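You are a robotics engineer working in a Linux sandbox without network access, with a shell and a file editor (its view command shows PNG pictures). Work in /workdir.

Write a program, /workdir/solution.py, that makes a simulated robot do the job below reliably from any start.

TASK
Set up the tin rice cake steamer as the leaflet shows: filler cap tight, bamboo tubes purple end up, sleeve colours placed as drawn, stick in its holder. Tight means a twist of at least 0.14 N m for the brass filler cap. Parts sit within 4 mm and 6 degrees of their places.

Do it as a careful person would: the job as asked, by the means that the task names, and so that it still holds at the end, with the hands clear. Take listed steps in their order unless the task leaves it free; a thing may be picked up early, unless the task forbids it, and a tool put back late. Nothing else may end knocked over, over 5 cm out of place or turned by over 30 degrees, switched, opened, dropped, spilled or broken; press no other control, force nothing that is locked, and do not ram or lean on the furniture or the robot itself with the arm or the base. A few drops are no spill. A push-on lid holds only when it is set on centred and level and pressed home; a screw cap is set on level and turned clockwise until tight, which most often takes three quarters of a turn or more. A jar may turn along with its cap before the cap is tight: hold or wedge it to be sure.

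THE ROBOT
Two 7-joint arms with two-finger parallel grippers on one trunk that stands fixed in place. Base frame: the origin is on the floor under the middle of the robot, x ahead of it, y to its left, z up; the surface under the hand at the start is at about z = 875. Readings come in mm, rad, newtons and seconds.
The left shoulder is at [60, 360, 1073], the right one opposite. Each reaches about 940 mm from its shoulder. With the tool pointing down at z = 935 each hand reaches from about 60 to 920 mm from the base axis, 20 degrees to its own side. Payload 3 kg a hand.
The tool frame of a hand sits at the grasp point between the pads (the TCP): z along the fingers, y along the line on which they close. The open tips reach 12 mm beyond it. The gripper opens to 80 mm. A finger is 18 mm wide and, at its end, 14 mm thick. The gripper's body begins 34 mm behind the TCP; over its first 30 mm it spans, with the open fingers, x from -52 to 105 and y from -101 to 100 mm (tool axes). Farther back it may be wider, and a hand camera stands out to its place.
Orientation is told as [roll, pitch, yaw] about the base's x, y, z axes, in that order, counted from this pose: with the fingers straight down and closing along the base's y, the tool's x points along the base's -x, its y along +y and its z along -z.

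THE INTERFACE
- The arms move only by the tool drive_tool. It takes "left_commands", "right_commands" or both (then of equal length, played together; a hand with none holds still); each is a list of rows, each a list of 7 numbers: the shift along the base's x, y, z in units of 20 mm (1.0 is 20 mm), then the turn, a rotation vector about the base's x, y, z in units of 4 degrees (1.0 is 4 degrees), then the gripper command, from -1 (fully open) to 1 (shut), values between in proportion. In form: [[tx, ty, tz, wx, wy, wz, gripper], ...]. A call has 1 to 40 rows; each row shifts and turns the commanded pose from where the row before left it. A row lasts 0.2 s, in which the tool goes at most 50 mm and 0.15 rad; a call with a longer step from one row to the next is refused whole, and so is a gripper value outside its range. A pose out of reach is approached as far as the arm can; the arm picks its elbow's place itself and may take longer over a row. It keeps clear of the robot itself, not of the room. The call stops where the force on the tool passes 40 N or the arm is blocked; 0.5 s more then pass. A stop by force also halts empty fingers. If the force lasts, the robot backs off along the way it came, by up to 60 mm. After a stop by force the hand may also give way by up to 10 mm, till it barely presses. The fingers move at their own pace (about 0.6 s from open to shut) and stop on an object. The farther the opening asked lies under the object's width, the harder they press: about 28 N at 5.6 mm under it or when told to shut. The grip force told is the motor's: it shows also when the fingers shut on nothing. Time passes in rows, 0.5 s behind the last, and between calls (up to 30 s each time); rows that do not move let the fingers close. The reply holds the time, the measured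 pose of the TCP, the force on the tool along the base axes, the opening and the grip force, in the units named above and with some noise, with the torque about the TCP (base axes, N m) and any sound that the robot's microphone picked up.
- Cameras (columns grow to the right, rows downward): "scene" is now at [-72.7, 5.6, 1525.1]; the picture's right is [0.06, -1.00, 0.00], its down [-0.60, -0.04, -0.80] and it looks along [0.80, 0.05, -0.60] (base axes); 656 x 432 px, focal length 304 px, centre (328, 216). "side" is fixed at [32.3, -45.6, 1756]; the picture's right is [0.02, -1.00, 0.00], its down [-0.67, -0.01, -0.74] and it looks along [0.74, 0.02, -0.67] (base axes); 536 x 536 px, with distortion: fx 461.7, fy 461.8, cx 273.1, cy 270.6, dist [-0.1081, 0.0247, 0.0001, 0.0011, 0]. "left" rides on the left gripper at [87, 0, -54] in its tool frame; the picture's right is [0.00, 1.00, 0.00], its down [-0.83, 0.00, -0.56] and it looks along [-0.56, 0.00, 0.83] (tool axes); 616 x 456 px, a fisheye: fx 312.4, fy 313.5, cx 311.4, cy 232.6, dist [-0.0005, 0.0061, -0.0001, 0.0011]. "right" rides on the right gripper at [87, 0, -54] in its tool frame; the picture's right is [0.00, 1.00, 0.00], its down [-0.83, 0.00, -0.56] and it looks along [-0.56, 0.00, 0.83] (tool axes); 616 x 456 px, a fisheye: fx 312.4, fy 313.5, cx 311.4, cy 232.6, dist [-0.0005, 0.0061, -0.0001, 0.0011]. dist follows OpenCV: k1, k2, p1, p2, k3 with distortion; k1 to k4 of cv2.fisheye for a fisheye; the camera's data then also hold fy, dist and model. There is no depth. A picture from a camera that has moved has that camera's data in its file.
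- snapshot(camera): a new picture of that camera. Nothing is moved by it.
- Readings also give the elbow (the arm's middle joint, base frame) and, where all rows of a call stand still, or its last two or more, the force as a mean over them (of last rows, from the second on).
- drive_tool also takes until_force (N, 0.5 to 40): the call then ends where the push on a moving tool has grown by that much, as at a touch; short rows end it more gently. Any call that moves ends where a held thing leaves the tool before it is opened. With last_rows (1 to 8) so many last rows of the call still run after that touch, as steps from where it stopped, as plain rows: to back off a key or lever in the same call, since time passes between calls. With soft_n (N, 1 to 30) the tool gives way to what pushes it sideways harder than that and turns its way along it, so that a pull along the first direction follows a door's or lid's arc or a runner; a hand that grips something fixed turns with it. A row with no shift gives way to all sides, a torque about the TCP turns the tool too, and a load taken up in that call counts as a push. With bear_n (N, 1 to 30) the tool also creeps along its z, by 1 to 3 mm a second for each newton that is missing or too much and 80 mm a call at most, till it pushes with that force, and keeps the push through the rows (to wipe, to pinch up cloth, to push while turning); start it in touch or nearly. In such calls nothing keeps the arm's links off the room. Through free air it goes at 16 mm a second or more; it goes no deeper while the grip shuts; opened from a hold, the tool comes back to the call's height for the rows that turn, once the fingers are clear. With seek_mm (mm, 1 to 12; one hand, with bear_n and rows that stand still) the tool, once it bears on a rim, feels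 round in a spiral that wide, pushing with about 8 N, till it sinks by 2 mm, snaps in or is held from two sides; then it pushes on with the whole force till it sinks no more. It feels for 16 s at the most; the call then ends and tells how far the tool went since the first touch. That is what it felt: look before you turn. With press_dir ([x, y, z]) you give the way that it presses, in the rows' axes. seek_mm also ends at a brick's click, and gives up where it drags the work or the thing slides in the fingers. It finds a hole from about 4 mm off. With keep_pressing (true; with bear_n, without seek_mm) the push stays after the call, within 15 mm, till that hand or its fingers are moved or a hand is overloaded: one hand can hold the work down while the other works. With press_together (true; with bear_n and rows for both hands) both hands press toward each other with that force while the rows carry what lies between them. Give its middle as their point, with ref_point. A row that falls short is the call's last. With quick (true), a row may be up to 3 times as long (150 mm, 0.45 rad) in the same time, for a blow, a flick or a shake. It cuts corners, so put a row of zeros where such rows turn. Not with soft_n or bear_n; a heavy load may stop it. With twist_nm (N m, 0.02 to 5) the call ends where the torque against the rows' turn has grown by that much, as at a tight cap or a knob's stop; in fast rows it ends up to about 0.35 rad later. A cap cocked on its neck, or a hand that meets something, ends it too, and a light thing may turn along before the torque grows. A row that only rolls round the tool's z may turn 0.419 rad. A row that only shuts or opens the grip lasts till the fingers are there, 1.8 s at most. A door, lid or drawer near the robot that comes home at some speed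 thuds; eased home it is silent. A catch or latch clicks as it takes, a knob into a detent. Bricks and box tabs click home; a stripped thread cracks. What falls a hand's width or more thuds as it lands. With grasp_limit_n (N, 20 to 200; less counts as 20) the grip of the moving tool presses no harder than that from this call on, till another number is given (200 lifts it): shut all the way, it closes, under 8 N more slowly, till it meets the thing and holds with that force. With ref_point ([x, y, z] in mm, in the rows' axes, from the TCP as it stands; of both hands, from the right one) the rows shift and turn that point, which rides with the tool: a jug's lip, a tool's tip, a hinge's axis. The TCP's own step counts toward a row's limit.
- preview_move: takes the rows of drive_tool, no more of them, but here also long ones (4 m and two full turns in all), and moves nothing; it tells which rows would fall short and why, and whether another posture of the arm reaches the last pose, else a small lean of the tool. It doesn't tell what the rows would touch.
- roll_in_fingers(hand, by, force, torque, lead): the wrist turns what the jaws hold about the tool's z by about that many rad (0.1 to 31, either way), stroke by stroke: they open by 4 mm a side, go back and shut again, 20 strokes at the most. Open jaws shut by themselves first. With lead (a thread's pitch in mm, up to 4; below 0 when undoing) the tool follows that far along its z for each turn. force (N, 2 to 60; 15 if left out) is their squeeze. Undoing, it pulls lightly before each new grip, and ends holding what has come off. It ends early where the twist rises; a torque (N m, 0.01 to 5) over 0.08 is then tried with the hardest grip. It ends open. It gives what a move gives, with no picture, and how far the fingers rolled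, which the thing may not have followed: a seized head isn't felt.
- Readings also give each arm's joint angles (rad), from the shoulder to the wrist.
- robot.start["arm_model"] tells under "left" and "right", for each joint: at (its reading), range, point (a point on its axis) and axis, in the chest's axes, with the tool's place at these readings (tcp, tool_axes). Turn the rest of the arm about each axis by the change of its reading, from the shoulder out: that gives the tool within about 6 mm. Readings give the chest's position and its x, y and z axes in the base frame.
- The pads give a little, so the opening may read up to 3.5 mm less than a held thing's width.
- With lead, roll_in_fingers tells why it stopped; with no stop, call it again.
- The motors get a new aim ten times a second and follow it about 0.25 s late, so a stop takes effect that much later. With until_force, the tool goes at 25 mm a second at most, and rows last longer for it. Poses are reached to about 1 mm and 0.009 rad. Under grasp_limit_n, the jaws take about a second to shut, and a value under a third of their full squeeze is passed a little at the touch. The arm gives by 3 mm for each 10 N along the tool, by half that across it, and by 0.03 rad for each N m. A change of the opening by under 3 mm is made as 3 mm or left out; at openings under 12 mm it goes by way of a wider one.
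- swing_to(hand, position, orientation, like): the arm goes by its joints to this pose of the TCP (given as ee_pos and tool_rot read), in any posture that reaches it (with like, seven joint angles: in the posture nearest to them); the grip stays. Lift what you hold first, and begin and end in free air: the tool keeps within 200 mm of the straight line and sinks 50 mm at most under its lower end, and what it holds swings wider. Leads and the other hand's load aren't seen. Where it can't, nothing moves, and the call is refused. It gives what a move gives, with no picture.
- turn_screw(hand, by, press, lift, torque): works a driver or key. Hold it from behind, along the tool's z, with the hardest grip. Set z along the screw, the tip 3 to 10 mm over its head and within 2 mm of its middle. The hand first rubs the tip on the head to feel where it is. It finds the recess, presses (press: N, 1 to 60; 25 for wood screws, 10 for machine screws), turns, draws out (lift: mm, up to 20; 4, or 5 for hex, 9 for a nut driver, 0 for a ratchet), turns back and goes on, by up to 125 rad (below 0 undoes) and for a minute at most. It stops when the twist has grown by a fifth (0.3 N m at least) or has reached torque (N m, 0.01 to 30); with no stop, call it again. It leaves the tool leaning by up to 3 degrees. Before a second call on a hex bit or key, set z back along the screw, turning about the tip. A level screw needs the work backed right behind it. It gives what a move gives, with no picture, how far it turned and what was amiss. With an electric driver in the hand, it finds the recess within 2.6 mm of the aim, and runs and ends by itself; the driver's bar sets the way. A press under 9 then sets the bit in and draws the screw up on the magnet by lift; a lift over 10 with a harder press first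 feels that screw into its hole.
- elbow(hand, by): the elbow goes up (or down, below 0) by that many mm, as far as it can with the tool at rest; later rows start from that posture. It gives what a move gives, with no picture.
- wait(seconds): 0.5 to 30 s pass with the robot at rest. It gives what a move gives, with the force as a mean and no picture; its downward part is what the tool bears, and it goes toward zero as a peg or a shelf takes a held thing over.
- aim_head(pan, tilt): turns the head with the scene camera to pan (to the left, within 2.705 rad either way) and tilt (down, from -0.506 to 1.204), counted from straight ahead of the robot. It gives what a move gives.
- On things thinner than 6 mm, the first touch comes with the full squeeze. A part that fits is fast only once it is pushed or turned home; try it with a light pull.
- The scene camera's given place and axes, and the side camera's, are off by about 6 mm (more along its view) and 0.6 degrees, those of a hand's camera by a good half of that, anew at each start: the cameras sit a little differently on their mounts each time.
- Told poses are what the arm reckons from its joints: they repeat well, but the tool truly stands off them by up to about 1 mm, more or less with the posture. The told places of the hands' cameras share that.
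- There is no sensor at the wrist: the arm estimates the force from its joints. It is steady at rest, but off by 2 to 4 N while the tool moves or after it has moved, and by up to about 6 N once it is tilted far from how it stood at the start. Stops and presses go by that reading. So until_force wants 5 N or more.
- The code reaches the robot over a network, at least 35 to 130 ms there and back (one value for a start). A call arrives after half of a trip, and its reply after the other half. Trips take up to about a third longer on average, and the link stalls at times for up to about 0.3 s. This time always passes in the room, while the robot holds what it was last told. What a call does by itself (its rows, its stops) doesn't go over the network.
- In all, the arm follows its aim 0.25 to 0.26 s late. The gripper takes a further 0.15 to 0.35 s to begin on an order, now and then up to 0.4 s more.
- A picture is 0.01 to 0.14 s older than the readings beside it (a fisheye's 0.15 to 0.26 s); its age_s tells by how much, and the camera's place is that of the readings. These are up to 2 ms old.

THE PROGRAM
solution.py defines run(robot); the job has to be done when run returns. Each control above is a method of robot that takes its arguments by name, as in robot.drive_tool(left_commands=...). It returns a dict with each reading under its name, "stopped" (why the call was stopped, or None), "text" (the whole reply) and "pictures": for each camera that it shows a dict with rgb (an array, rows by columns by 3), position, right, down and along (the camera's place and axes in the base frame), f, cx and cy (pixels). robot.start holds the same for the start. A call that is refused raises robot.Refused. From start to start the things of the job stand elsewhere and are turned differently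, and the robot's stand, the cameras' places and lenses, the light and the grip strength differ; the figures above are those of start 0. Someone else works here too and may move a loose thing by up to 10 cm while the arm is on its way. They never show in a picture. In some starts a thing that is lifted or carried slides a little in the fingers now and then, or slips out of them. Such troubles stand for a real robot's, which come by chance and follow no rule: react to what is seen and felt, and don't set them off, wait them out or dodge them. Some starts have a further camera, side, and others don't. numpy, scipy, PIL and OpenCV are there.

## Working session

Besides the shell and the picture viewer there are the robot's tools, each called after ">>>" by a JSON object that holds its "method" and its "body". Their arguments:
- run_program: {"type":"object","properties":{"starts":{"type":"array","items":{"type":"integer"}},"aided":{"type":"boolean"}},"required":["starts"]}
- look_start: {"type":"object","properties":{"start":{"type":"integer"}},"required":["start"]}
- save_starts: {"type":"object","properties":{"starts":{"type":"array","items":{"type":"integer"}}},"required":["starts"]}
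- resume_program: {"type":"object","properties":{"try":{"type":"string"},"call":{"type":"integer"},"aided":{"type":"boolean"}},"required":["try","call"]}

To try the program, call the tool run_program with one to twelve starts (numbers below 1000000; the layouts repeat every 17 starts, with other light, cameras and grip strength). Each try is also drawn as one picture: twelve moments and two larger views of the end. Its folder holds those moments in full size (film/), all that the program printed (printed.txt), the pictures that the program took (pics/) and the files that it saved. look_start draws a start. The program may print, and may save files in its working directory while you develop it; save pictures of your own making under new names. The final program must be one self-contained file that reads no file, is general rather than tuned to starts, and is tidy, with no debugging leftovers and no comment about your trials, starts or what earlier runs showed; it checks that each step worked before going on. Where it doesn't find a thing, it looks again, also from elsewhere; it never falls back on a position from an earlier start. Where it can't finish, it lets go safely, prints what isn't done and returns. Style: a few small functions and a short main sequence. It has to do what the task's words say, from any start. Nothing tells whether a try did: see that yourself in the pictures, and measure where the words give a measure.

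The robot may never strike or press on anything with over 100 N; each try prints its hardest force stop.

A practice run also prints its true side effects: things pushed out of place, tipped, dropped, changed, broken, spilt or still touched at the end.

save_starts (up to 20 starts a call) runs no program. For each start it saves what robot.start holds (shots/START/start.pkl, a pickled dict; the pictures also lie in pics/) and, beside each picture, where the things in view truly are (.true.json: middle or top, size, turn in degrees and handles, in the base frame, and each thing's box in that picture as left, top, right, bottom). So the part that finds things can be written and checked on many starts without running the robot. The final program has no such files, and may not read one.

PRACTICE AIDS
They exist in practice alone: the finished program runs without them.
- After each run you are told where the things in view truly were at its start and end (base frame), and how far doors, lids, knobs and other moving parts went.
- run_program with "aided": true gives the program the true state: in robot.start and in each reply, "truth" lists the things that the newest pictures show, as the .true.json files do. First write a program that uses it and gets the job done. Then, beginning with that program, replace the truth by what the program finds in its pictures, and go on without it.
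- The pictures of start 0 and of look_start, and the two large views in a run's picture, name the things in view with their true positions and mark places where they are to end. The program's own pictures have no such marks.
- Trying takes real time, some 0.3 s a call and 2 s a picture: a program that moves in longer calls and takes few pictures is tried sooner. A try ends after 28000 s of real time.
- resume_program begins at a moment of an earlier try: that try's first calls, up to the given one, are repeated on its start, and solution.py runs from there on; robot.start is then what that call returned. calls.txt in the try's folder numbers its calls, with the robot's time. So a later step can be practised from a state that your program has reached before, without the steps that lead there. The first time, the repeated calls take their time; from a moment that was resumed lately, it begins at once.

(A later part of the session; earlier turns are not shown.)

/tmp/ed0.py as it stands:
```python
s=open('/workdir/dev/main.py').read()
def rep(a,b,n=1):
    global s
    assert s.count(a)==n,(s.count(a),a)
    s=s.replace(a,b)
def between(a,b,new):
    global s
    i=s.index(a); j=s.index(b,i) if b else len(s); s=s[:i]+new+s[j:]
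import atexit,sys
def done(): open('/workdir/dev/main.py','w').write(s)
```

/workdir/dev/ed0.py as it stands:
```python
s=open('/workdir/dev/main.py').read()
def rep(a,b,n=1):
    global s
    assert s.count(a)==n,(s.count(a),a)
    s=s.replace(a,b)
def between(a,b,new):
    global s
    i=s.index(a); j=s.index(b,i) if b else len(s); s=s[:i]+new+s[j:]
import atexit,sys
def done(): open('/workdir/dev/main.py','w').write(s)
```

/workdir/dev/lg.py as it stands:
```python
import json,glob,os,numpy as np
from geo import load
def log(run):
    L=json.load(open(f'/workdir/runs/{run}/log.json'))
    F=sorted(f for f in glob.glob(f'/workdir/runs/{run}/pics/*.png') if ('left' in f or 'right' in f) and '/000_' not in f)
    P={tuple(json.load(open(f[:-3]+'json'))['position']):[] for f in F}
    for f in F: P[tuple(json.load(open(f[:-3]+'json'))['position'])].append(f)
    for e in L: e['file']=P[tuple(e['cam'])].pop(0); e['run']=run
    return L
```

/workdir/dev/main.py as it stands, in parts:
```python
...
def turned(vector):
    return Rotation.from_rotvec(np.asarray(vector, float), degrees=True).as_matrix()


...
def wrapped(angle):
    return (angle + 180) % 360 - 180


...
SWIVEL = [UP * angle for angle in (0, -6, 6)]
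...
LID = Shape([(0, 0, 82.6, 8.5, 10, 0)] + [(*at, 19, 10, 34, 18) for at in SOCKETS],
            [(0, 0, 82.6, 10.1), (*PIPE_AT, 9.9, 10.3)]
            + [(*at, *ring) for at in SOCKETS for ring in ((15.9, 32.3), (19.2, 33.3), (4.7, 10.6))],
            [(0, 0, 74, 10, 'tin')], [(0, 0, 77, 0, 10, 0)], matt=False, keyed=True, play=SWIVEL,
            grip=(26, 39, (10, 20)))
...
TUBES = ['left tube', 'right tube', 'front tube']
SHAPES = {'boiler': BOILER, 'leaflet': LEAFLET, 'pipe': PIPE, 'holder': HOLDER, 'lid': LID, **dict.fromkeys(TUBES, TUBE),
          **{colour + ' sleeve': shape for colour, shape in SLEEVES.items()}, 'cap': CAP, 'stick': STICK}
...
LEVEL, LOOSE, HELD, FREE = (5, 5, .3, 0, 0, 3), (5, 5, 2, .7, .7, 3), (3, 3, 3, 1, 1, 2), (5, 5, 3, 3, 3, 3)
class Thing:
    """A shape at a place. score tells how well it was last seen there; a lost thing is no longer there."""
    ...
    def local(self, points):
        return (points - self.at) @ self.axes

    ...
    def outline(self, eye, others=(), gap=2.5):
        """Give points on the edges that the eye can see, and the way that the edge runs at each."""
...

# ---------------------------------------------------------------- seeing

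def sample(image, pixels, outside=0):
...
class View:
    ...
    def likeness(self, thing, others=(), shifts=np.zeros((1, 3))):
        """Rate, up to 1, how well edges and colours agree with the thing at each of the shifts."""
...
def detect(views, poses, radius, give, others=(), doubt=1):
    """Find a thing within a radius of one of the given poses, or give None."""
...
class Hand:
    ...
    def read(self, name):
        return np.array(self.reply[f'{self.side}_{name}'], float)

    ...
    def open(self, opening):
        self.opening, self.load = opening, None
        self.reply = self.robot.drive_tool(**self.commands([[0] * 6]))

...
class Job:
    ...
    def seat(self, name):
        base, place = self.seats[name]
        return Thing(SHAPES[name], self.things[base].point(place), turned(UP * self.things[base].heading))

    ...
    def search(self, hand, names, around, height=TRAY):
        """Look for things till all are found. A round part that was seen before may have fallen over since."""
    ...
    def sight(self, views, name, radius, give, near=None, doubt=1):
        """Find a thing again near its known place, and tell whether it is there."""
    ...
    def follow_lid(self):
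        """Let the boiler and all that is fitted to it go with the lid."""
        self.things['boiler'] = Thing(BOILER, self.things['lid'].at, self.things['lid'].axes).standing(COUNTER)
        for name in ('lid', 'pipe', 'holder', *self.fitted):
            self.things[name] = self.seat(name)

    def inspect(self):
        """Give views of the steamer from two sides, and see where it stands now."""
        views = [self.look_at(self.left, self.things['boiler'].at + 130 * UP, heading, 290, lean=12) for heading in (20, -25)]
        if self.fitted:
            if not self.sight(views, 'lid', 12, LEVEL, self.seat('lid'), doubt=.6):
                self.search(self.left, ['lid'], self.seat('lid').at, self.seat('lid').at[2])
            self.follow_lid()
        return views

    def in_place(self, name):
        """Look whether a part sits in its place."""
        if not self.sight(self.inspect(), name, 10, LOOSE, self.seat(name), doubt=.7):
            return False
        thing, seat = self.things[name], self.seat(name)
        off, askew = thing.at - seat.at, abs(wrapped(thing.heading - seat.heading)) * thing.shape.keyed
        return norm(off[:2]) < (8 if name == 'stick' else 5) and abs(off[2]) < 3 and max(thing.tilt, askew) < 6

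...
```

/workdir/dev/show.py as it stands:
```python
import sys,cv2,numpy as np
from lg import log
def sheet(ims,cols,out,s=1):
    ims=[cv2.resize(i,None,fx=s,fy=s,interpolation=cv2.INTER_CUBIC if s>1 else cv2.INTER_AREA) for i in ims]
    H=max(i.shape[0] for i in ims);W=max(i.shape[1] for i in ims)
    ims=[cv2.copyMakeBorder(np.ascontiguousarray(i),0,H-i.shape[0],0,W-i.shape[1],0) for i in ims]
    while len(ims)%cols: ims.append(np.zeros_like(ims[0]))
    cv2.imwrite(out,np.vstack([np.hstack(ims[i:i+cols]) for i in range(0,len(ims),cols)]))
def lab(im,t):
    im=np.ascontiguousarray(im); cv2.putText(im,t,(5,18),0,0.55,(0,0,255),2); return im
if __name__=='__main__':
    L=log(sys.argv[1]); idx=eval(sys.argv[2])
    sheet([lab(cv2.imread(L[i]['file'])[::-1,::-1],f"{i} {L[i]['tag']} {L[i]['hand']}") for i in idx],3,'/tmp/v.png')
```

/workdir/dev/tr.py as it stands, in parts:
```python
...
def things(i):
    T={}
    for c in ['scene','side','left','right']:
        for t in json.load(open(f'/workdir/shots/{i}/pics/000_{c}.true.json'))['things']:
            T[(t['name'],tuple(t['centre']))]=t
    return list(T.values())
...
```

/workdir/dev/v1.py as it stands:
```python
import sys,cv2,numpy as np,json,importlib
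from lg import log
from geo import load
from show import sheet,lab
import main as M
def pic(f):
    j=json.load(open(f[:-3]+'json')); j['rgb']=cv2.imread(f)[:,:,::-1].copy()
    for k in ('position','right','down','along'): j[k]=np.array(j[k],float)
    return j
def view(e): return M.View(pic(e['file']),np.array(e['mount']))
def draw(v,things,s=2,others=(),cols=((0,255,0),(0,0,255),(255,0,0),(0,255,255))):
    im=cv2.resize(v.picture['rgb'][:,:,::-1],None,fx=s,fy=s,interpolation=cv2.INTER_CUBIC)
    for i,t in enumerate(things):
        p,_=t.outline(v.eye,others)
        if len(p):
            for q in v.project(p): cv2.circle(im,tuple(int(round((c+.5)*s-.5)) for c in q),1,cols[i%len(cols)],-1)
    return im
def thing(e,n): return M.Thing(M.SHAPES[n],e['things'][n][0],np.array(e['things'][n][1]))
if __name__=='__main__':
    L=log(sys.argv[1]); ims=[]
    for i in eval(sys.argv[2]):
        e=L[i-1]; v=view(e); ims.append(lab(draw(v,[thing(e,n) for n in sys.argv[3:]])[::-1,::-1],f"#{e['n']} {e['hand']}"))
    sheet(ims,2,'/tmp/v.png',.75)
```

>>> {"method": "run_program", "body": {"starts": [3,6,7,9,12,13], "aided": true}}

```text
start 3: the program ran to its end; ended at 1276 s after 780 calls; force stops 0; side effects: none; picture: runs/032_start3/film.png
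truly, at the start (base frame, mm): tin steamer boiler middle [738.0, 192.0, 935.0], turned -85.0 degrees; tin nozzle lid middle [740.0, -62.0, 898.0], turned -55.0 degrees; bamboo tube middle [795.0, -213.0, 956.0], turned -90.0 degrees; cloth grip sleeve middle [692.0, -249.0, 916.0], turned -90.0 degrees; bamboo tube middle [795.0, -269.0, 956.0], turned -90.0 degrees; cloth grip sleeve middle [692.0, -313.0, 916.0], turned -90.0 degrees; bamboo tube middle [795.0, -325.0, 956.0], turned -90.0 degrees; cloth grip sleeve middle [692.0, -185.0, 916.0], turned -90.0 degrees; push stick middle [793.0, -372.0, 969.0], turned -90.0 degrees; brass filler cap middle [695.0, -367.0, 897.0], turned -90.0 degrees; steamer parts tray middle [740.0, -180.0, 892.0], turned -90.0 degrees; drinking glass middle [910.0, -235.0, 918.0], turned 180.0 degrees
truly, at the end (base frame, mm): tin steamer boiler middle [740.0, 190.0, 935.0], turned -87.0 degrees; tin nozzle lid middle [740.0, 189.0, 990.0], turned -87.0 degrees; bamboo tube middle [759.0, 235.0, 1058.0], turned 4.0 degrees; cloth grip sleeve middle [690.0, 186.0, 1042.0], turned -68.0 degrees; bamboo tube middle [764.0, 146.0, 1058.0], turned -27.0 degrees; cloth grip sleeve middle [765.0, 145.0, 1042.0], turned -145.0 degrees; bamboo tube middle [690.0, 186.0, 1058.0], turned 10.0 degrees; cloth grip sleeve middle [759.0, 236.0, 1042.0], turned -69.0 degrees; push stick middle [684.0, 115.0, 987.0], turned -52.0 degrees; brass filler cap middle [795.0, 193.0, 1000.0], turned 174.0 degrees; steamer leaflet middle [744.0, 567.0, 1008.0], turned -92.0 degrees; steamer parts tray middle [740.0, -180.0, 892.0], turned -90.0 degrees
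truly, parts that move: bowl cabinet left drawer slides from 0 (shut) to 328 (open) mm: 0 at the start, 0 to 0 on the way, 0 at the end; baking cabinet right drawer slides from 0 (shut) to 328 (open) mm: 0 at the start, 0 to 0 on the way, 0 at the end; ice crusher lid turns from 0 (shut) to 110 (open) degrees: -0 at the start, -0 to -0 on the way, -0 at the end; bowl cabinet right drawer slides from 0 (shut) to 328 (open) mm: 0 at the start, 0 to 0 on the way, 0 at the end
['put in the stick: cannot find the lid', 'put in the stick: cannot find the lid', 'put in the stick: cannot find the lid', 'put in the stick: cannot find the lid', 'put in the stick: cannot find the lid', 'Not done: put in the stick, and all that follows it.'] Not done: put in the stick, and all that follows it.

start 6: the program ran to its end; ended at 969 s after 535 calls; force stops 0; side effects: none; picture: runs/032_start6/film.png
truly, at the start (base frame, mm): tin steamer boiler middle [657.0, 251.0, 935.0], turned -91.0 degrees; tin nozzle lid middle [698.0, -5.0, 898.0], turned -59.0 degrees; bamboo tube middle [743.0, -159.0, 956.0], turned -94.0 degrees; cloth grip sleeve middle [637.0, -188.0, 916.0], turned -94.0 degrees; bamboo tube middle [739.0, -215.0, 956.0], turned -94.0 degrees; cloth grip sleeve middle [633.0, -252.0, 916.0], turned -94.0 degrees; bamboo tube middle [735.0, -271.0, 956.0], turned -94.0 degrees; cloth grip sleeve middle [642.0, -124.0, 916.0], turned -94.0 degrees; push stick middle [730.0, -317.0, 969.0], turned -94.0 degrees; brass filler cap middle [632.0, -306.0, 897.0], turned -94.0 degrees; steamer parts tray middle [690.0, -122.0, 892.0], turned -94.0 degrees
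truly, at the end (base frame, mm): tin steamer boiler middle [656.0, 250.0, 935.0], turned -93.0 degrees; tin nozzle lid middle [655.0, 249.0, 990.0], turned -92.0 degrees; bamboo tube middle [678.0, 293.0, 1058.0], turned 14.0 degrees; cloth grip sleeve middle [605.0, 251.0, 1042.0], turned -57.0 degrees; bamboo tube middle [675.0, 203.0, 1058.0], turned 20.0 degrees; cloth grip sleeve middle [674.0, 204.0, 1042.0], turned -9.0 degrees; bamboo tube middle [605.0, 251.0, 1058.0], turned 18.0 degrees; cloth grip sleeve middle [677.0, 293.0, 1042.0], turned -52.0 degrees; push stick middle [592.0, 180.0, 987.0], turned -53.0 degrees; brass filler cap middle [711.0, 247.0, 1000.0], turned 170.0 degrees; steamer leaflet middle [674.0, 617.0, 1008.0], turned -92.0 degrees; steamer parts tray middle [690.0, -122.0, 892.0], turned -94.0 degrees
truly, parts that move: bowl cabinet left drawer slides from 0 (shut) to 328 (open) mm: 0 at the start, 0 to 0 on the way, 0 at the end; baking cabinet right drawer slides from 0 (shut) to 328 (open) mm: 0 at the start, 0 to 0 on the way, 0 at the end; bowl cabinet right drawer slides from 0 (shut) to 328 (open) mm: 0 at the start, 0 to 0 on the way, 0 at the end
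['put in the red sleeve: it has slid too far in the fingers', 'The steamer is set up.'] The steamer is set up.

start 7: the program ran to its end; ended at 1144 s after 666 calls; force stops 0; side effects: none; picture: runs/032_start7/film.png
truly, at the start (base frame, mm): tin steamer boiler middle [686.0, 253.0, 935.0], turned -96.0 degrees; tin nozzle lid middle [683.0, -9.0, 898.0], turned -57.0 degrees; bamboo tube middle [733.0, -161.0, 956.0], turned -92.0 degrees; cloth grip sleeve middle [629.0, -194.0, 916.0], turned -92.0 degrees; bamboo tube middle [732.0, -217.0, 956.0], turned -92.0 degrees; cloth grip sleeve middle [627.0, -258.0, 916.0], turned -92.0 degrees; bamboo tube middle [730.0, -273.0, 956.0], turned -92.0 degrees; cloth grip sleeve middle [631.0, -130.0, 916.0], turned -92.0 degrees; push stick middle [727.0, -319.0, 969.0], turned -92.0 degrees; brass filler cap middle [629.0, -312.0, 897.0], turned -92.0 degrees; steamer parts tray middle [679.0, -126.0, 892.0], turned -92.0 degrees
truly, at the end (base frame, mm): tin steamer boiler middle [686.0, 250.0, 935.0], turned -98.0 degrees; tin nozzle lid middle [686.0, 250.0, 990.0], turned -97.0 degrees; bamboo tube middle [712.0, 292.0, 1058.0], turned 18.0 degrees; cloth grip sleeve middle [636.0, 257.0, 1042.0], turned -43.0 degrees; bamboo tube middle [701.0, 203.0, 1058.0], turned 14.0 degrees; cloth grip sleeve middle [702.0, 203.0, 1042.0], turned 86.0 degrees; bamboo tube middle [637.0, 257.0, 1058.0], turned 23.0 degrees; cloth grip sleeve middle [712.0, 292.0, 1042.0], turned -58.0 degrees; push stick middle [616.0, 186.0, 986.0], turned -50.0 degrees; brass filler cap middle [741.0, 243.0, 1000.0], turned 165.0 degrees; steamer leaflet middle [676.0, 608.0, 1008.0], turned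 -87.0 degrees; steamer parts tray middle [679.0, -126.0, 892.0], turned -92.0 degrees
truly, parts that move: bowl cabinet left drawer slides from 0 (shut) to 328 (open) mm: 0 at the start, 0 to 0 on the way, 0 at the end; bowl cabinet right drawer slides from 0 (shut) to 328 (open) mm: 0 at the start, 0 to 0 on the way, 0 at the end; ice crusher lid turns from 0 (shut) to 110 (open) degrees: -0 at the start, -0 to -0 on the way, -0 at the end
['put in the red sleeve: it is no longer there', 'put in the stick: cannot find the lid', 'put in the stick: cannot find the lid', 'put in the stick: cannot find the lid', 'put in the stick: cannot find the lid', 'The steamer is set up.'] POSTURE left [2.065, 0.511, -2.323] [0.045, -0.316, -0.075] [ 520.3  379.7 1210.1] [-0.2 -0.1]

start 9: the program ran to its end; ended at 1393 s after 827 calls; force stops 0; side effects: none; picture: runs/032_start9/film.png
truly, at the start (base frame, mm): tin steamer boiler middle [669.0, 194.0, 935.0], turned -94.0 degrees; tin nozzle lid middle [678.0, -62.0, 898.0], turned -56.0 degrees; bamboo tube middle [730.0, -214.0, 956.0], turned -91.0 degrees; cloth grip sleeve middle [627.0, -248.0, 916.0], turned -91.0 degrees; bamboo tube middle [729.0, -270.0, 956.0], turned -91.0 degrees; cloth grip sleeve middle [625.0, -312.0, 916.0], turned -91.0 degrees; bamboo tube middle [728.0, -326.0, 956.0], turned -91.0 degrees; cloth grip sleeve middle [628.0, -184.0, 916.0], turned -91.0 degrees; push stick middle [726.0, -373.0, 969.0], turned -91.0 degrees; brass filler cap middle [627.0, -366.0, 897.0], turned -91.0 degrees; steamer parts tray middle [676.0, -180.0, 892.0], turned -91.0 degrees; ice block middle [861.0, 138.0, 896.0], turned -180.0 degrees; drinking glass middle [860.0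, -235.0, 918.0], turned -180.0 degrees
truly, at the end (base frame, mm): tin steamer boiler middle [668.0, 194.0, 935.0], turned -95.0 degrees; tin nozzle lid middle [667.0, 193.0, 990.0], turned -95.0 degrees; bamboo tube middle [692.0, 237.0, 1058.0], turned 7.0 degrees; cloth grip sleeve middle [617.0, 197.0, 1042.0], turned -49.0 degrees; bamboo tube middle [684.0, 147.0, 1058.0], turned 24.0 degrees; cloth grip sleeve middle [685.0, 147.0, 1042.0], turned -1.0 degrees; bamboo tube middle [617.0, 197.0, 1058.0], turned 12.0 degrees; cloth grip sleeve middle [692.0, 236.0, 1042.0], turned -48.0 degrees; push stick middle [599.0, 126.0, 986.0], turned -48.0 degrees; brass filler cap middle [722.0, 189.0, 1000.0], turned -174.0 degrees; steamer leaflet middle [674.0, 540.0, 1008.0], turned -87.0 degrees; steamer parts tray middle [676.0, -180.0, 892.0], turned -91.0 degrees
truly, parts that move: bowl cabinet left drawer slides from 0 (shut) to 328 (open) mm: 0 at the start, 0 to 0 on the way, 0 at the end; bowl cabinet right drawer slides from 0 (shut) to 328 (open) mm: 0 at the start, 0 to 0 on the way, 0 at the end
['put in the stick: cannot find the lid', 'put in the stick: cannot find the lid', 'put in the stick: cannot find the lid', 'put in the stick: cannot find the lid', 'put in the stick: cannot find the lid', 'Not done: put in the stick, and all that follows it.'] POSTURE left [2.101, 0.494, -2.347] [-0.155, -0.321, 0.094] [ 519.7  379.5 1210.5] [0.2 0.2]

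start 12: the program ran to its end; ended at 870 s after 477 calls; force stops 0; side effects: none; picture: runs/032_start12/film.png
truly, at the start (base frame, mm): tin steamer boiler middle [665.0, 245.0, 935.0], turned -90.0 degrees; tin nozzle lid middle [690.0, -12.0, 898.0], turned -55.0 degrees; bamboo tube middle [745.0, -163.0, 956.0], turned -90.0 degrees; cloth grip sleeve middle [642.0, -199.0, 916.0], turned -90.0 degrees; bamboo tube middle [745.0, -219.0, 956.0], turned -90.0 degrees; cloth grip sleeve middle [642.0, -263.0, 916.0], turned -90.0 degrees; bamboo tube middle [745.0, -275.0, 956.0], turned -90.0 degrees; cloth grip sleeve middle [642.0, -135.0, 916.0], turned -90.0 degrees; push stick middle [743.0, -321.0, 969.0], turned -90.0 degrees; brass filler cap middle [645.0, -317.0, 897.0], turned -90.0 degrees; ice block middle [861.0, 188.0, 896.0], turned -180.0 degrees; ice block middle [885.0, 140.0, 896.0], turned -180.0 degrees; steamer parts tray middle [690.0, -130.0, 892.0], turned -90.0 degrees; ice tub middle [885.0, 165.0, 890.0], turned -180.0 degrees; ice block middle [909.0, 188.0, 896.0], turned -180.0 degrees; melamine bowl middle [885.0, 325.0, 903.0], turned -180.0 degrees
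truly, at the end (base frame, mm): tin steamer boiler middle [667.0, 243.0, 935.0], turned -92.0 degrees; tin nozzle lid middle [666.0, 242.0, 990.0], turned -91.0 degrees; bamboo tube middle [687.0, 287.0, 1058.0], turned 19.0 degrees; cloth grip sleeve middle [616.0, 243.0, 1042.0], turned -46.0 degrees; bamboo tube middle [687.0, 196.0, 1058.0], turned 25.0 degrees; cloth grip sleeve middle [686.0, 197.0, 1042.0], turned -57.0 degrees; bamboo tube middle [616.0, 243.0, 1058.0], turned 22.0 degrees; cloth grip sleeve middle [687.0, 288.0, 1042.0], turned -40.0 degrees; push stick middle [604.0, 173.0, 987.0], turned -49.0 degrees; brass filler cap middle [722.0, 241.0, 1000.0], turned -175.0 degrees; steamer leaflet middle [695.0, 628.0, 1008.0], turned -90.0 degrees; steamer parts tray middle [690.0, -130.0, 892.0], turned -90.0 degrees
truly, parts that move: bowl cabinet left drawer slides from 0 (shut) to 328 (open) mm: 0 at the start, 0 to 0 on the way, 0 at the end; bowl cabinet right drawer slides from 0 (shut) to 328 (open) mm: 0 at the start, 0 to 0 on the way, 0 at the end; ice crusher lid turns from 0 (shut) to 110 (open) degrees: -0 at the start, -0 to -0 on the way, -0 at the end
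['The steamer is set up.'] The steamer is set up.

start 13: the program ran to its end; ended at 1322 s after 773 calls; force stops 0; side effects: none; picture: runs/032_start13/film.png
truly, at the start (base frame, mm): tin steamer boiler middle [659.0, 211.0, 935.0], turned -91.0 degrees; tin nozzle lid middle [681.0, -65.0, 898.0], turned -52.0 degrees; bamboo tube middle [744.0, -212.0, 956.0], turned -87.0 degrees; cloth grip sleeve middle [643.0, -254.0, 916.0], turned -87.0 degrees; bamboo tube middle [747.0, -268.0, 956.0], turned -87.0 degrees; cloth grip sleeve middle [646.0, -318.0, 916.0], turned -87.0 degrees; bamboo tube middle [750.0, -324.0, 956.0], turned -87.0 degrees; cloth grip sleeve middle [639.0, -190.0, 916.0], turned -87.0 degrees; push stick middle [751.0, -371.0, 969.0], turned -87.0 degrees; brass filler cap middle [652.0, -372.0, 897.0], turned -87.0 degrees; steamer parts tray middle [687.0, -182.0, 892.0], turned -87.0 degrees
truly, at the end (base frame, mm): tin steamer boiler middle [660.0, 210.0, 935.0], turned -92.0 degrees; tin nozzle lid middle [661.0, 210.0, 990.0], turned -93.0 degrees; bamboo tube middle [684.0, 254.0, 1058.0], turned 19.0 degrees; cloth grip sleeve middle [611.0, 213.0, 1042.0], turned -53.0 degrees; bamboo tube middle [680.0, 163.0, 1058.0], turned 20.0 degrees; cloth grip sleeve middle [681.0, 163.0, 1042.0], turned -76.0 degrees; bamboo tube middle [611.0, 212.0, 1058.0], turned 17.0 degrees; cloth grip sleeve middle [685.0, 254.0, 1042.0], turned -59.0 degrees; push stick middle [597.0, 139.0, 987.0], turned -43.0 degrees; brass filler cap middle [715.0, 207.0, 1000.0], turned 17.0 degrees; steamer leaflet middle [690.0, 550.0, 1008.0], turned -90.0 degrees; steamer parts tray middle [687.0, -182.0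, 892.0], turned -87.0 degrees
truly, parts that move: bowl cabinet left drawer slides from 0 (shut) to 328 (open) mm: 0 at the start, 0 to 0 on the way, 0 at the end; bowl cabinet right drawer slides from 0 (shut) to 328 (open) mm: 0 at the start, 0 to 0 on the way, 0 at the end
['put in the stick: cannot find the lid', 'put in the stick: cannot find the lid', 'put in the stick: cannot find the lid', 'put in the stick: cannot find the lid', 'put in the stick: cannot find the lid', 'The steamer is set up.'] POSTURE left [1.456, -0.887, -0.997] [0.293, -0.33, -0.283] [ 520.5  379.5 1209.9] [-0.4 -0. ]
```

```bash
cd /workdir; for s in 3 6 7 9 12 13; do echo == $s; grep "SEE lid.*by inspect\|STEP" runs/032_start$s/out.txt | awk '/STEP/{printf "\n%s %s %s %s: ", $2,$4,$5,$6} /SEE/{printf "%s ", $6}'; echo; done; dev/ex 032_start3 "STEP put in the stick" 30
```

```text
== 3

find parts 0.0 cpu: 
read leaflet 78.8 cpu: 
put the lid 85.4: 
put the cap 139.4: 0.58 
tighten cap 212.6 cpu: 0.59 
put the left tube: 0.60 
put the right tube: 0.59 
put the front tube: 0.53 
put the yellow sleeve: 0.51 
put the blue sleeve: 0.46 
put the red sleeve: 0.36 
put the stick 793.5: 0.23 0.24 0.22 0.24 0.24 0.23 0.23 0.24 
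== 6

find parts 0.0 cpu: 
read leaflet 80.7 cpu: 
put the lid 89.4: 
put the cap 160.4: 0.63 
tighten cap 234.9 cpu: 0.61 
put the left tube: 0.63 
put the right tube: 0.62 
put the front tube: 0.56 
put the yellow sleeve: 0.55 
put the blue sleeve: 0.52 
put the red sleeve: 0.45 0.42 
put the stick 894.3: 0.27 
== 7

find parts 0.0 cpu: 
read leaflet 81.3 cpu: 
put the lid 87.5: 
put the cap 143.4: 0.60 
tighten cap 217.7 cpu: 0.60 
put the left tube: 0.63 
put the right tube: 0.61 
put the front tube: 0.56 
put the yellow sleeve: 0.56 
put the blue sleeve: 0.51 
put the red sleeve: 0.45 0.40 
put the stick 851.6: 0.24 0.25 0.23 0.24 0.25 0.27 
== 9

find parts 0.0 cpu: 
read leaflet 81.9 cpu: 
put the lid 88.3: 
put the cap 144.7: 0.61 0.60 
tighten cap 271.9 cpu: 0.60 
put the left tube: 0.61 
put the right tube: 0.60 
put the front tube: 0.56 
put the yellow sleeve: 0.54 
put the blue sleeve: 0.48 
put the red sleeve: 0.40 
put the stick 885.8: 0.24 0.23 0.24 0.23 0.23 0.23 0.24 0.23 
== 12

find parts 0.0 cpu: 
read leaflet 81.2 cpu: 
put the lid 86.7: 
put the cap 142.5: 0.60 
tighten cap 215.3 cpu: 0.59 
put the left tube: 0.61 
put the right tube: 0.61 
put the front tube: 0.58 
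put the yellow sleeve: 0.56 
put the blue sleeve: 0.49 
put the red sleeve: 0.42 
put the stick 820.4: 0.26 
== 13

find parts 0.0 cpu: 
read leaflet 82.2 cpu: 
put the lid 89.0: 
put the cap 145.8: 0.62 0.60 
tighten cap 265.4 cpu: 0.60 
put the left tube: 0.60 0.61 
put the right tube: 0.60 
put the front tube: 0.56 
put the yellow sleeve: 0.56 0.52 
put the blue sleeve: 0.46 
put the red sleeve: 0.40 
put the stick 966.9: 0.24 0.25 0.25 0.25 0.24 0.25 0.27 
STEP put in the stick 793.5 cpu 57
   CHOOSE right [ 791.7 -371.7 1040.6] [-0.9 28. ] room 112.3 stretch 582
   SEE stick #83 right r14 0.76 by pick [ 804.1 -370.6  881.3] d[11.4  0.  -0.3] tilt 3.3 ERR [4.1 0.2 0.6] tt 0 0.3s
   LOAD stick #84 right 0.67 tcp in thing [  0.6  -0.2 158.9] tilt 0.6 w 15.1 ERR [0.2 0.2 0.6] tt 0
   CHOOSE right [ 685.   109.4 1057.9] [36.9 27.4] room 21.1 stretch 640
   LOAD stick #85 right 0.62 tcp in thing [  0.9   0.2 159.2] tilt 0.1 w 15.1 ERR [0.3 0.8 0.2] tt 0
   SEE holder #85 right r8 0.73 by insert [681.9 113.9 959. ] d[-2.5  4.7  0. ] tilt 0.0  0.0s
   STOP right insert [ 683.2  114.3 1058. ] to [ 682.7  114.3 1049.2] [37.1 27.5] F [ 1.4 -1.1  1.4] w 15.1 stopped in row 27 (right hand): the force on  
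   SEE rim #88 left r300 0.36 LOW by search [740.1 188.5 972.8] d tilt 0.2  1.0s
   SEE rim #90 left r300 0.33 LOW by search [963.3 -73.2 973.2] d tilt 0.1  1.0s
   SEE rim #92 left r300 0.38 LOW by search [740.1 189.3 973.1] d tilt 0.0  1.0s
   SEE rim #94 left r300 0.34 LOW by search [1031.1  339.8  972.3] d tilt 0.2  1.1s
   SEE rim #96 left r300 0.35 LOW by search [740.2 188.9 972.8] d tilt 0.0  1.0s
put in the stick: cannot find the lid
   SEE rim #100 left r300 0.36 LOW by search [517.4 282.1 973.2] d tilt 0.0  1.0s
   SEE rim #102 left r300 0.35 LOW by search [981.7 -45.6 973. ] d tilt 0.1  1.0s
   SEE rim #104 left r300 0.34 LOW by search [740.1 189.3 973.4] d tilt 0.1  1.0s
   SEE rim #106 left r300 0.35 LOW by search [1031.1  341.8  972.2] d tilt 0.2  1.2s
   SEE rim #108 left r300 0.34 LOW by search [740.2 188.6 972.7] d tilt 0.0  1.4s
put in the stick: cannot find the lid
   SEE rim #112 left r300 0.36 LOW by search [517.6 281.4 972.9] d tilt 0.0  1.5s
   SEE rim #114 left r300 0.35 LOW by search [980.1 -43.8 972.9] d tilt 0.2  1.5s
   SEE rim #116 left r300 0.35 LOW by search [740.  189.4 973.3] d tilt 0.1  1.2s
   SEE rim #118 left r300 0.35 LOW by search [1031.3  341.5  972.3] d tilt 0.2  1.7s
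   SEE rim #120 left r300 0.33 LOW by search [739.9 188.9 972.9] d tilt 0.0  1.4s
put in the stick: cannot find the lid
   SEE rim #124 left r300 0.35 LOW by search [740.1 188.4 972.7] d tilt 0.2  1.5s
   SEE rim #126 left r300 0.34 LOW by search [963.5 -74.  973.1] d tilt 0.1  1.3s
   SEE rim #128 left r300 0.36 LOW by search [740.1 189.2 973.1] d tilt 0.1  1.4s
   SEE rim #130 left r300 0.35 LOW by search [1031.1  340.8  972.4] d tilt 0.1  1.2s
```

```bash
cd /workdir; cat > dev/i1.py <<'E'
from v1 import *
from main import *
for run in ('032_start3','032_start9','032_start12'):
    L=log(run); es=[e for e in L if 'inspect' in e['caller'] and 'in_place' in e['caller']]
    n=[i for i,e in enumerate(L) if 'insert' in e['caller']][-1]
    for e in L[n+1:n+3]:
        v=view(e); lid=thing(e,'lid'); others=[thing(e,k) for k in e['things'] if k in SHAPES and k not in('lid','boiler')]
        p,_=lid.outline(v.eye,others,gap=4); w=len(lid.outline(v.eye,gap=4)[0])
        bare=Thing(replace(LID,paint=()),lid.at,lid.axes)
        print(run,e['n'],len(p),w,v.likeness(lid,others),v.likeness(bare,others))
ims=[lab(draw(view(e),[lid],others=others)[::-1,::-1],'') for e in L[n+1:n+3]]
sheet(ims,2,'/tmp/v.png',.7)
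E
dev/py dev/i1.py
```

```text
032_start3 86 41 255 [0.21097058] [0.213371]
032_start3 87 45 254 [0.20882923] [0.21819336]
032_start9 93 41 253 [0.22825234] [0.22825234]
032_start9 94 45 254 [0.21549993] [0.2283443]
032_start12 86 39 254 [0.21400459] [0.21400459]
032_start12 87 45 255 [0.24367179] [0.24367179]
```

View /tmp/v.png

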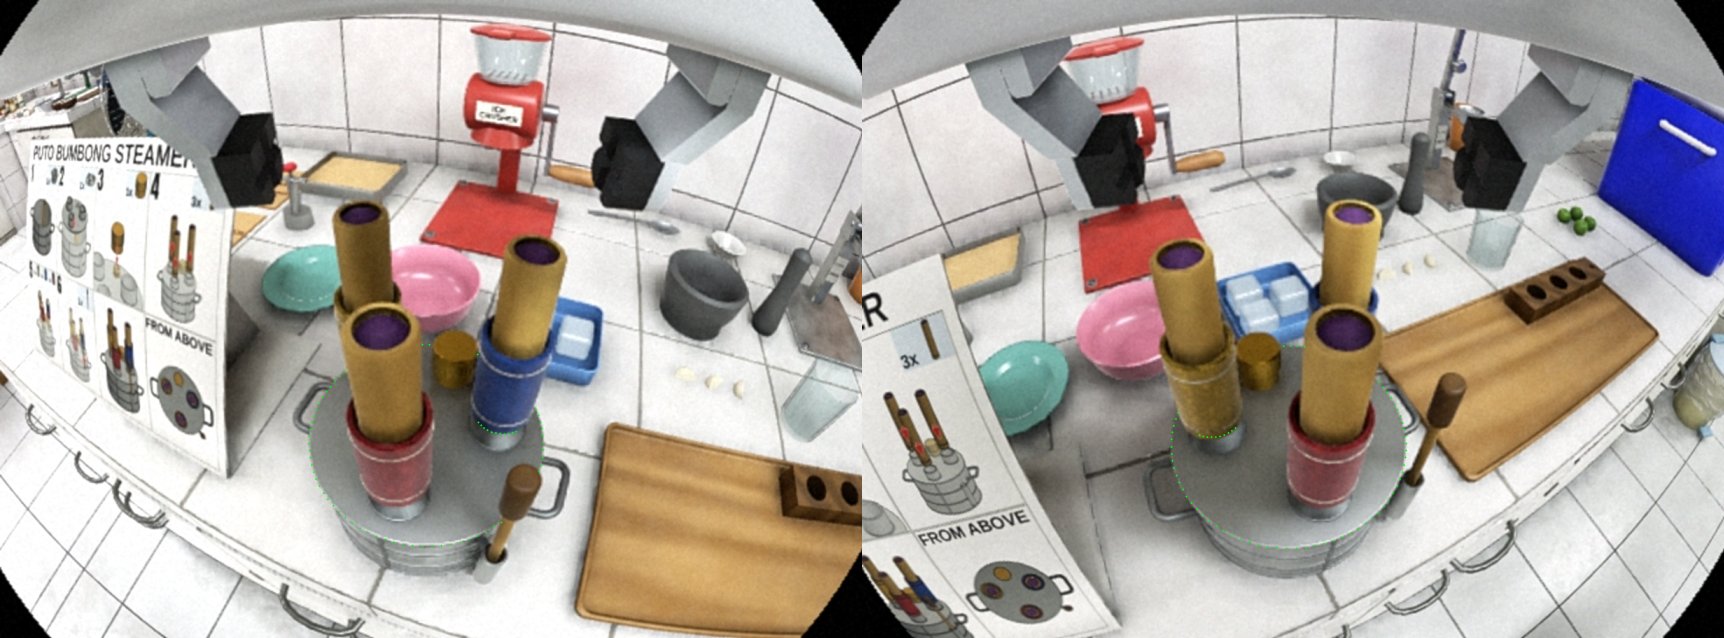

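```bash
cd /workdir; for s in 3 6 7 9 12 13; do echo == $s; grep -B3 -A1 "^put\|^tigh\|^Whil" runs/032_start$s/out.txt | grep -v "rim\|find the lid\|^--" | cut -c1-190 | head -24; done
```

```text
== 3
   SHORT left travel [ 680.4  166.3 1212.3] to [ 678.5  166.1 1211.2] [19.4 11.8] F [0.1 0.6 0.8] w 79.9  [-0.138, 0.209, 0.543, 1.513, -0.255, 1.302, 0.775]
   SHORT left travel [ 663.9  221.5 1208.8] to [ 663.6  219.9 1207.7] [-60.2   0.1] F [-0.4 -0.6 -0.4] w 79.9  [-0.363, 0.237, 0.682, 1.466, -0.15, 1.487, -0.731]
   SEE lid #110 left r12 0.22 LOW by inspect [739.7 188.5 973. ] d[ 0.2  0.1 -0. ] tilt 0.0 ERR [-0.3 -0.5 -0. ] tt 0 dyaw 0.5 0.4s
   SHORT left travel [ 664.8  220.8 1208.9] to [ 663.6  219.9 1207.7] [-60.   -0.1] F [ 0.3 -0.8 -0.2] w 79.9  [-0.304, 0.237, 0.618, 1.456, -0.138, 1.494, -0.735]
   SEE lid #122 left r12 0.24 LOW by inspect [740.  188.6 973. ] d[0.4 0.2 0. ] tilt 0.0 ERR [-0.  -0.4  0. ] tt 0 dyaw 0.4 0.3s
   SHORT left travel [ 696.7   14.7 1166.7] to [ 696.3   13.5 1165.7] [59.9 20. ] F [-0.8  0.4  0.6] w 79.9  [0.424, 0.658, 0.312, 0.913, -0.536, 1.642, 1.7]
   SEE lid #134 left r12 0.24 LOW by inspect [739.8 188.4 973. ] d[ 0.3  0.  -0. ] tilt 0.0 ERR [-0.2 -0.6 -0. ] tt 0 dyaw 0.2 0.2s
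   SHORT left travel [ 697.7   15.1 1166.7] to [ 696.3   13.5 1165.7] [59.8 20.2] F [-0.8  0.5  0.1] w 79.9  [0.454, 0.663, 0.264, 0.899, -0.51, 1.644, 1.686]
   SEE lid #146 left r12 0.23 LOW by inspect [739.9 188.5 973. ] d[ 0.3  0.1 -0. ] tilt 0.0 ERR [-0.1 -0.5 -0. ] tt 0 dyaw -0.2 0.2s
   SHORT left travel [ 679.3  167.3 1213. ] to [ 678.5  166.1 1211.2] [19.8 11.8] F [-0.1  0.   0.1] w 79.9  [0.103, 0.183, 0.265, 1.52, -0.188, 1.29, 0.744]
   SHORT left travel [ 665.1  221.1 1207.8] to [ 663.6  219.9 1207.7] [-60.4  -0. ] F [-0.7  0.8  0.3] w 79.9  [-0.026, 0.204, 0.29, 1.461, -0.059, 1.484, -0.792]
   SEE lid #170 left r12 0.24 LOW by inspect [739.8 188.5 973. ] d[ 0.3  0.1 -0. ] tilt 0.0 ERR [-0.2 -0.5 -0. ] tt 0 dyaw 0.4 0.3s
   SHORT left travel [ 696.8   14.4 1167.5] to [ 696.3   13.5 1165.7] [59.9 19.9] F [-1.1  0.2 -0.2] w 79.9  [0.546, 0.637, 0.089, 0.925, -0.4, 1.609, 1.656]
Not done: put in the stick, and all that follows it.
== 6
   CHOOSE left [671.2  10.9 945. ] [-29.7  20. ] room 17.4 stretch 559
   SEE sleeve #79 left r14 0.78 by pick [673.2  12.5 880.6] d[ 2.   1.6 -0.4] tilt 0.1 ERR [-0.7  0.5 -0.4] tt 0 0.0s
  MISHAP check_load: it has slid too far in the fingers
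put in the red sleeve: it has slid too far in the fingers
   STOP left put_down [674.9  11.5 963.2] to [675.6  12.2 945. ] [-29.5  19.9] F [ 0.1 -1.   0.5] w 38.5 stopped in row 13 (left hand): the force on t 
== 7
   SEE stick #74 right r8 0.72 by refresh [ 739.1 -321.7  879.1] d[14.2  1.9  0. ] tilt 3.4 ERR [ 5.9 -2.5 -1.6] tt 0 0.2s
   CHOOSE right [ 628.7 -198.7  944.3] [15.9 20. ] room 46.5 stretch 448
   SEE sleeve #75 right r14 0.01 LOW by pick [ 638.8 -192.1  879.9] d[10.3  6.9 -0.4] tilt 0.3 ERR [ -3.1 100.   -1.1] tt 0 0.0s
put in the red sleeve: it is no longer there
   SHORT right travel [ 520.4 -381.6 1209.5] to [ 520. -380. 1210.] [ 0.2 -0.1] F [-0.6 -2.4 -1.4] w 65.9  [-0.26, -0.319, 0.183, 2.049, 0.058, 1.408, -0.099]
   SEE lid #98 left r3 0.24 LOW by search [684.5 250.6 973.1] d[-0.2 -0.5  0.2] tilt 0.2 ERR [-1.6  0.6  0.1] tt 0 dyaw -3.3 0.8s
   SEE lid #104 left r12 0.25 LOW by inspect [685. 251. 973.] d[0.4 0.  0. ] tilt 0.0 ERR [-1.  1.  0.] tt 0 dyaw -1.4 0.3s
   SEE lid #110 left r3 0.24 LOW by search [684.6 251.1 973.1] d[-0.  -0.1  0. ] tilt 0.1 ERR [-1.5  1.1  0.1] tt 0 dyaw 1.1 1.2s
   SHORT left travel [ 623.7  229.9 1212.7] to [ 623.6  228.8 1211.2] [19.6 11.8] F [ 0.3 -0.1 -1.9] w 79.9  [0.529, -0.059, -0.258, 1.82, -0.143, 1.215, 0.651]
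   SHORT left travel [ 607.1  219.9 1207.2] to [ 608.7  219.5 1207.7] [59.8  0.4] F [-1.1  1.4 -1.4] w 79.9  [0.71, 0.01, -0.459, 1.707, -0.003, 1.428, 1.295]
   SHORT left travel [ 627.4  278.6 1212.1] to [ 625.7  278.5 1211.2] [-25.   11.7] F [ 0.9 -0.2 -2.5] w 79.9  [0.738, -0.108, -0.585, 1.864, -0.002, 1.171, -0.284]
   SHORT left travel [ 694.   333.6 1207.8] to [ 695.3  332.6 1207.7] [-59.9   0.1] F [ 1.3  0.  -1.3] w 79.9  [0.866, 0.426, -1.075, 1.377, 0.374, 1.555, -1.222]
   SEE lid #140 left r12 0.25 by inspect [684.9 251.1 973. ] d[0.2 0.  0. ] tilt 0.0 ERR [-1.1  1.1  0. ] tt 0 dyaw -0.9 0.2s
== 9
   LOAD cap #24 right 0.65 tcp in thing [-0.1 -1.6 27.4] tilt 0.3 w 30.8 ERR [-2.3 -1.3  0.8] tt 0
   CHOOSE right [653.7 -48.4 908.3] [27.8 23.7] room 14.1 stretch 508
   STOP right travel [ 624.7 -369.  1038.2] to [ 625.2 -368.  1048.3] [69.2 24.1] F [ 3.3  0.7 -0.8] w 0.0 stopped in row 4 (right hand): the held thing 
put on the cap: it slipped out of the fingers
   SEE lid #25 left r12 0.61 by inspect [668.3 193.5 973. ] d[-0.  -0.2 -0. ] tilt 0.0 ERR [-0.7  0.5 -0. ] tt 0 dyaw 0.2 0.2s
   SEE lid #105 left r12 0.23 LOW by inspect [666.9 193.9 973. ] d[ 0.1  0.  -0. ] tilt 0.0 ERR [-0.1  0.9 -0. ] tt 0 dyaw -1.3 0.3s
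   SHORT left travel [ 608.7  222.  1212.5] to [ 607.9  221.3 1211.2] [-25.4  11.8] F [-1.2  0.1  1.1] w 79.4  [0.679, -0.127, -0.419, 1.895, -0.017, 1.159, -0.18]
   SHORT left travel [ 675.9  113.  1206.9] to [ 677.5  112.3 1207.7] [59.8  0.2] F [-0.5  1.6  0.6] w 79.4  [0.799, 0.408, -0.567, 1.227, 0.213, 1.56, 1.312]
   SEE lid #129 left r12 0.23 LOW by inspect [666.9 193.8 973. ] d[ 0.1 -0.   0. ] tilt 0.0 ERR [-0.1  0.8  0. ] tt 0 dyaw -1.0 0.2s
   SEE lid #141 left r12 0.23 LOW by inspect [667. 194. 973.] d[ 0.2  0.1 -0. ] tilt 0.0 ERR [ 0.  1. -0.] tt 0 dyaw 2.3 0.3s
   SHORT left travel [ 590.   226.6 1208.6] to [ 590.9  225.4 1207.7] [-60.   -0.1] F [-1.  -0.8 -0.4] w 79.4  [2.253, 0.106, -2.061, 1.77, 0.096, 1.428, -0.873]
   SEE lid #153 left r12 0.23 LOW by inspect [666.9 193.9 973. ] d[ 0.1  0.  -0. ] tilt 0.0 ERR [-0.1  0.9 -0. ] tt 0 dyaw -0.9 0.3s
   SHORT left travel [ 605.5  173.  1212.6] to [ 605.7  171.6 1211.2] [19.6 12. ] F [-0.2  0.4  1.4] w 79.4  [2.354, 0.134, -2.047, 1.82, -0.01, 1.218, 0.66]
   SHORT left travel [ 589.5  226.  1206.8] to [ 590.9  225.4 1207.7] [-60.    0.1] F [-1.2  0.6  1.9] w 79.4  [2.25, 0.115, -2.061, 1.78, 0.106, 1.417, -0.878]
   SEE lid #177 left r12 0.23 LOW by inspect [666.9 193.7 973. ] d[ 0.1 -0.1  0. ] tilt 0.0 ERR [-0.1  0.7  0. ] tt 0 dyaw 0.2 0.2s
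   SHORT left travel [ 589.5  162.3 1208.5] to [ 590.9  162.3 1207.7] [60. -0.] F [-0.5  0.6  0.4] w 79.4  [2.234, -0.044, -1.854, 1.698, -0.042, 1.436, 1.435]
Not done: put in the stick, and all that follows it.
== 12
== 13
   CHOOSE right [ 655.6 -369.5  907.9] [69.1 24. ] room 12.7 stretch 491
   SEE cap #23 right r14 0.59 by pick [ 651.4 -372.5  881. ] d[-4.1 -3.1  0.1] tilt 0.1 ERR [-0.6 -0.5  0. ] tt 0 0.0s
   STOP right pick [ 651.1 -372.5  953.6] to [ 651.4 -372.5  953. ] [68.9 24. ] F [1.9 2.9 0.4] w 0.0 stopped in row 5 (right hand): the held thing 
put on the cap: it slipped out of the fingers
   SEE lid #24 left r12 0.62 by inspect [659.4 211.1 973. ] d[-0.3  0.1 -0. ] tilt 0.0 ERR [ 0.4  1.1 -0. ] tt 0 dyaw -0.5 0.2s
   CHOOSE right [ 746.9 -209.8 1013.3] [-47.7  20. ] room 16.2 stretch 611
   SEE tube #41 right r14 0.68 by pick [ 743.7 -213.8  881.5] d[-3.2 -3.8  0.2] tilt 0.1 ERR [-0.3 -1.7  0.5] tt 0 0.0s
  MISHAP check_load: it has slid too far in the fingers
put in the left tube: it has slid too far in the fingers
   STOP right put_down [ 742.6 -212.2 1043. ] to [ 742.2 -212.7 1025.1] [-47.7  20. ] F [ 0.4  0.5 -0.6] w 28.3 stopped in row 14 (right hand): the force on  
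   CHOOSE right [ 642.1 -187.8  945.6] [-43.5  20. ] room 13.8 stretch 501
   SEE sleeve #70 right r14 0.70 by pick [ 638.7 -190.8  881.6] d[-3.5 -3.1 -0. ] tilt 0.1 ERR [-0.2 -0.8  0.6] tt 0 0.0s
   STOP right pick [ 638.4 -190.7  990.2] to [ 638.8 -190.8  990.6] [-43.2  19.8] F [-0.8  2.   0.2] w 25.9 stopped in row 6 (right hand): the held thing 
put in the yellow sleeve: it slipped out of the fingers
   SEE lid #71 left r12 0.56 by inspect [661.1 210.4 973. ] d[ 0.5 -0.3  0. ] tilt 0.0 ERR [0.1 0.4 0. ] tt 0 dyaw -2.3 0.2s
   SEE lid #109 left r3 0.22 LOW by search [660.2 210.5 973.3] d[-0.1 -0.2  0.4] tilt 0.1 ERR [-0.8  0.5  0.3] tt 0 dyaw 2.5 1.2s
   SEE lid #115 left r12 0.25 LOW by inspect [661.  210.5 973. ] d[ 0.1 -0.1 -0. ] tilt 0.0 ERR [-0.   0.5 -0. ] tt 0 dyaw -2.1 0.2s
   SHORT left travel [ 583.8  243.2 1208.6] to [ 584.9  242.1 1207.7] [-60.   -0.3] F [ 0.1 -0.5 -1.1] w 80.0  [0.473, -0.08, -0.241, 1.805, -0.023, 1.419, -0.81]
   SEE lid #127 left r12 0.25 LOW by inspect [660.9 210.7 973. ] d[ 0.   0.1 -0. ] tilt 0.0 ERR [-0.1  0.7 -0. ] tt 0 dyaw -1.5 0.2s
   SEE lid #133 left r3 0.24 LOW by search [660.2 210.7 973.7] d[-0.1  0.1  0.5] tilt 0.2 ERR [-0.8  0.7  0.7] tt 0 dyaw 121.9 0.9s
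   SEE lid #139 left r12 0.25 LOW by inspect [660.8 210.4 973. ] d[-0.  -0.2 -0. ] tilt 0.0 ERR [-0.2  0.4 -0. ] tt 0 dyaw -1.9 0.3s
   SEE lid #145 left r3 0.23 LOW by search [660.3 210.4 973.3] d[0.1 0.  0.4] tilt 0.1 ERR [-0.7  0.4  0.3] tt 0 dyaw -115.4 0.9s
   SEE lid #151 left r12 0.24 LOW by inspect [661.  210.6 973. ] d[ 0.1 -0.  -0. ] tilt 0.0 ERR [-0.   0.6 -0. ] tt 0 dyaw -1.9 0.3s
   SHORT left travel [ 585.7  243.1 1208.8] to [ 584.9  242.1 1207.7] [-59.6  -0. ] F [-0.1 -0.9 -0.1] w 80.0  [1.984, -0.834, -1.222, 1.744, -0.778, 1.705, -0.262]
```

```bash
cd /workdir; cat > /tmp/e.py <<'E'
exec(open('/workdir/dev/ed0.py').read())
rep('''# ---------------------------------------------------------------- seeing
''','''def joined(base, parts):
    """Give one thing made of a base and the parts that stand upright on it."""
    solids, rings = list(base.shape.solids), list(base.shape.rings)
    for part in parts:
        x, y, z = base.local(part.at)
        solids += [np.add(solid, (x, y, 0, z, z, 0)) for solid in part.shape.solids]
        rings += [np.add(ring, (x, y, 0, z)) for ring in part.shape.rings]
    return Thing(replace(base.shape, solids=solids, rings=rings), base.at, base.axes)


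# ---------------------------------------------------------------- seeing
''')
rep('''            if not self.sight(views, 'lid', 12, LEVEL, self.seat('lid'), doubt=.6):
                self.search(self.left, ['lid'], self.seat('lid').at, self.seat('lid').at[2])
''','''            self.follow_lid()
            steamer = joined(self.things['lid'], [self.things[name] for name in self.fitted[1:]])
            if not self.sight(views, 'lid', 12, LEVEL, steamer, doubt=.6):
                self.search(self.left, ['lid'], steamer.at, steamer.at[2])
''')
done()
E
dev/py /tmp/e.py; cat > dev/i2.py <<'E'
from v1 import *
from main import *
np.set_printoptions(precision=1,suppress=True)
order=['cap',*TUBES,'yellow sleeve','blue sleeve','red sleeve']
for run in ('032_start3','032_start7','032_start9','032_start12','032_start13'):
    L=log(run); out=[]
    for i,e in enumerate(L):
        if e['caller'][-2:]!=['<listcomp>','look_at'] or 'inspect' not in e['caller'] or abs(e['att'][0]-20)>3: continue
        lid=thing(e,'lid')
        fitted=[n for n in order if norm((thing(e,n).at-lid.at)[:2])<70 and thing(e,n).at[2]>970]
        if not fitted: continue
        vs=[view(x) for x in L[i:i+2]]; st=joined(lid,[thing(e,n) for n in fitted[:-1 if 'in_place' in e['caller'] and norm((thing(e,'stick').at-lid.at)[:2])>120 else None]])
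        others=[thing(e,k) for k in e['things'] if k in SHAPES and k not in('lid','boiler')]
        t=detect(vs,[Thing(st.shape,st.at,turned(x)@st.axes) for x in SWIVEL],12,LEVEL,others,-9)
        T=[x for x in L[i+1]['truth'] if 'lid' in x['name']][0]
        out.append(f"{len(fitted)}:{t.score:.2f} {wrapped(t.heading-T['yaw']-90):.1f} {norm(t.at[:2]-T['centre'][:2]):.1f}")
    print(run,' | '.join(out[:13]))
E
dev/py dev/i2.py
```

```text
032_start3 
032_start7 
032_start9 
032_start12 
032_start13 
```

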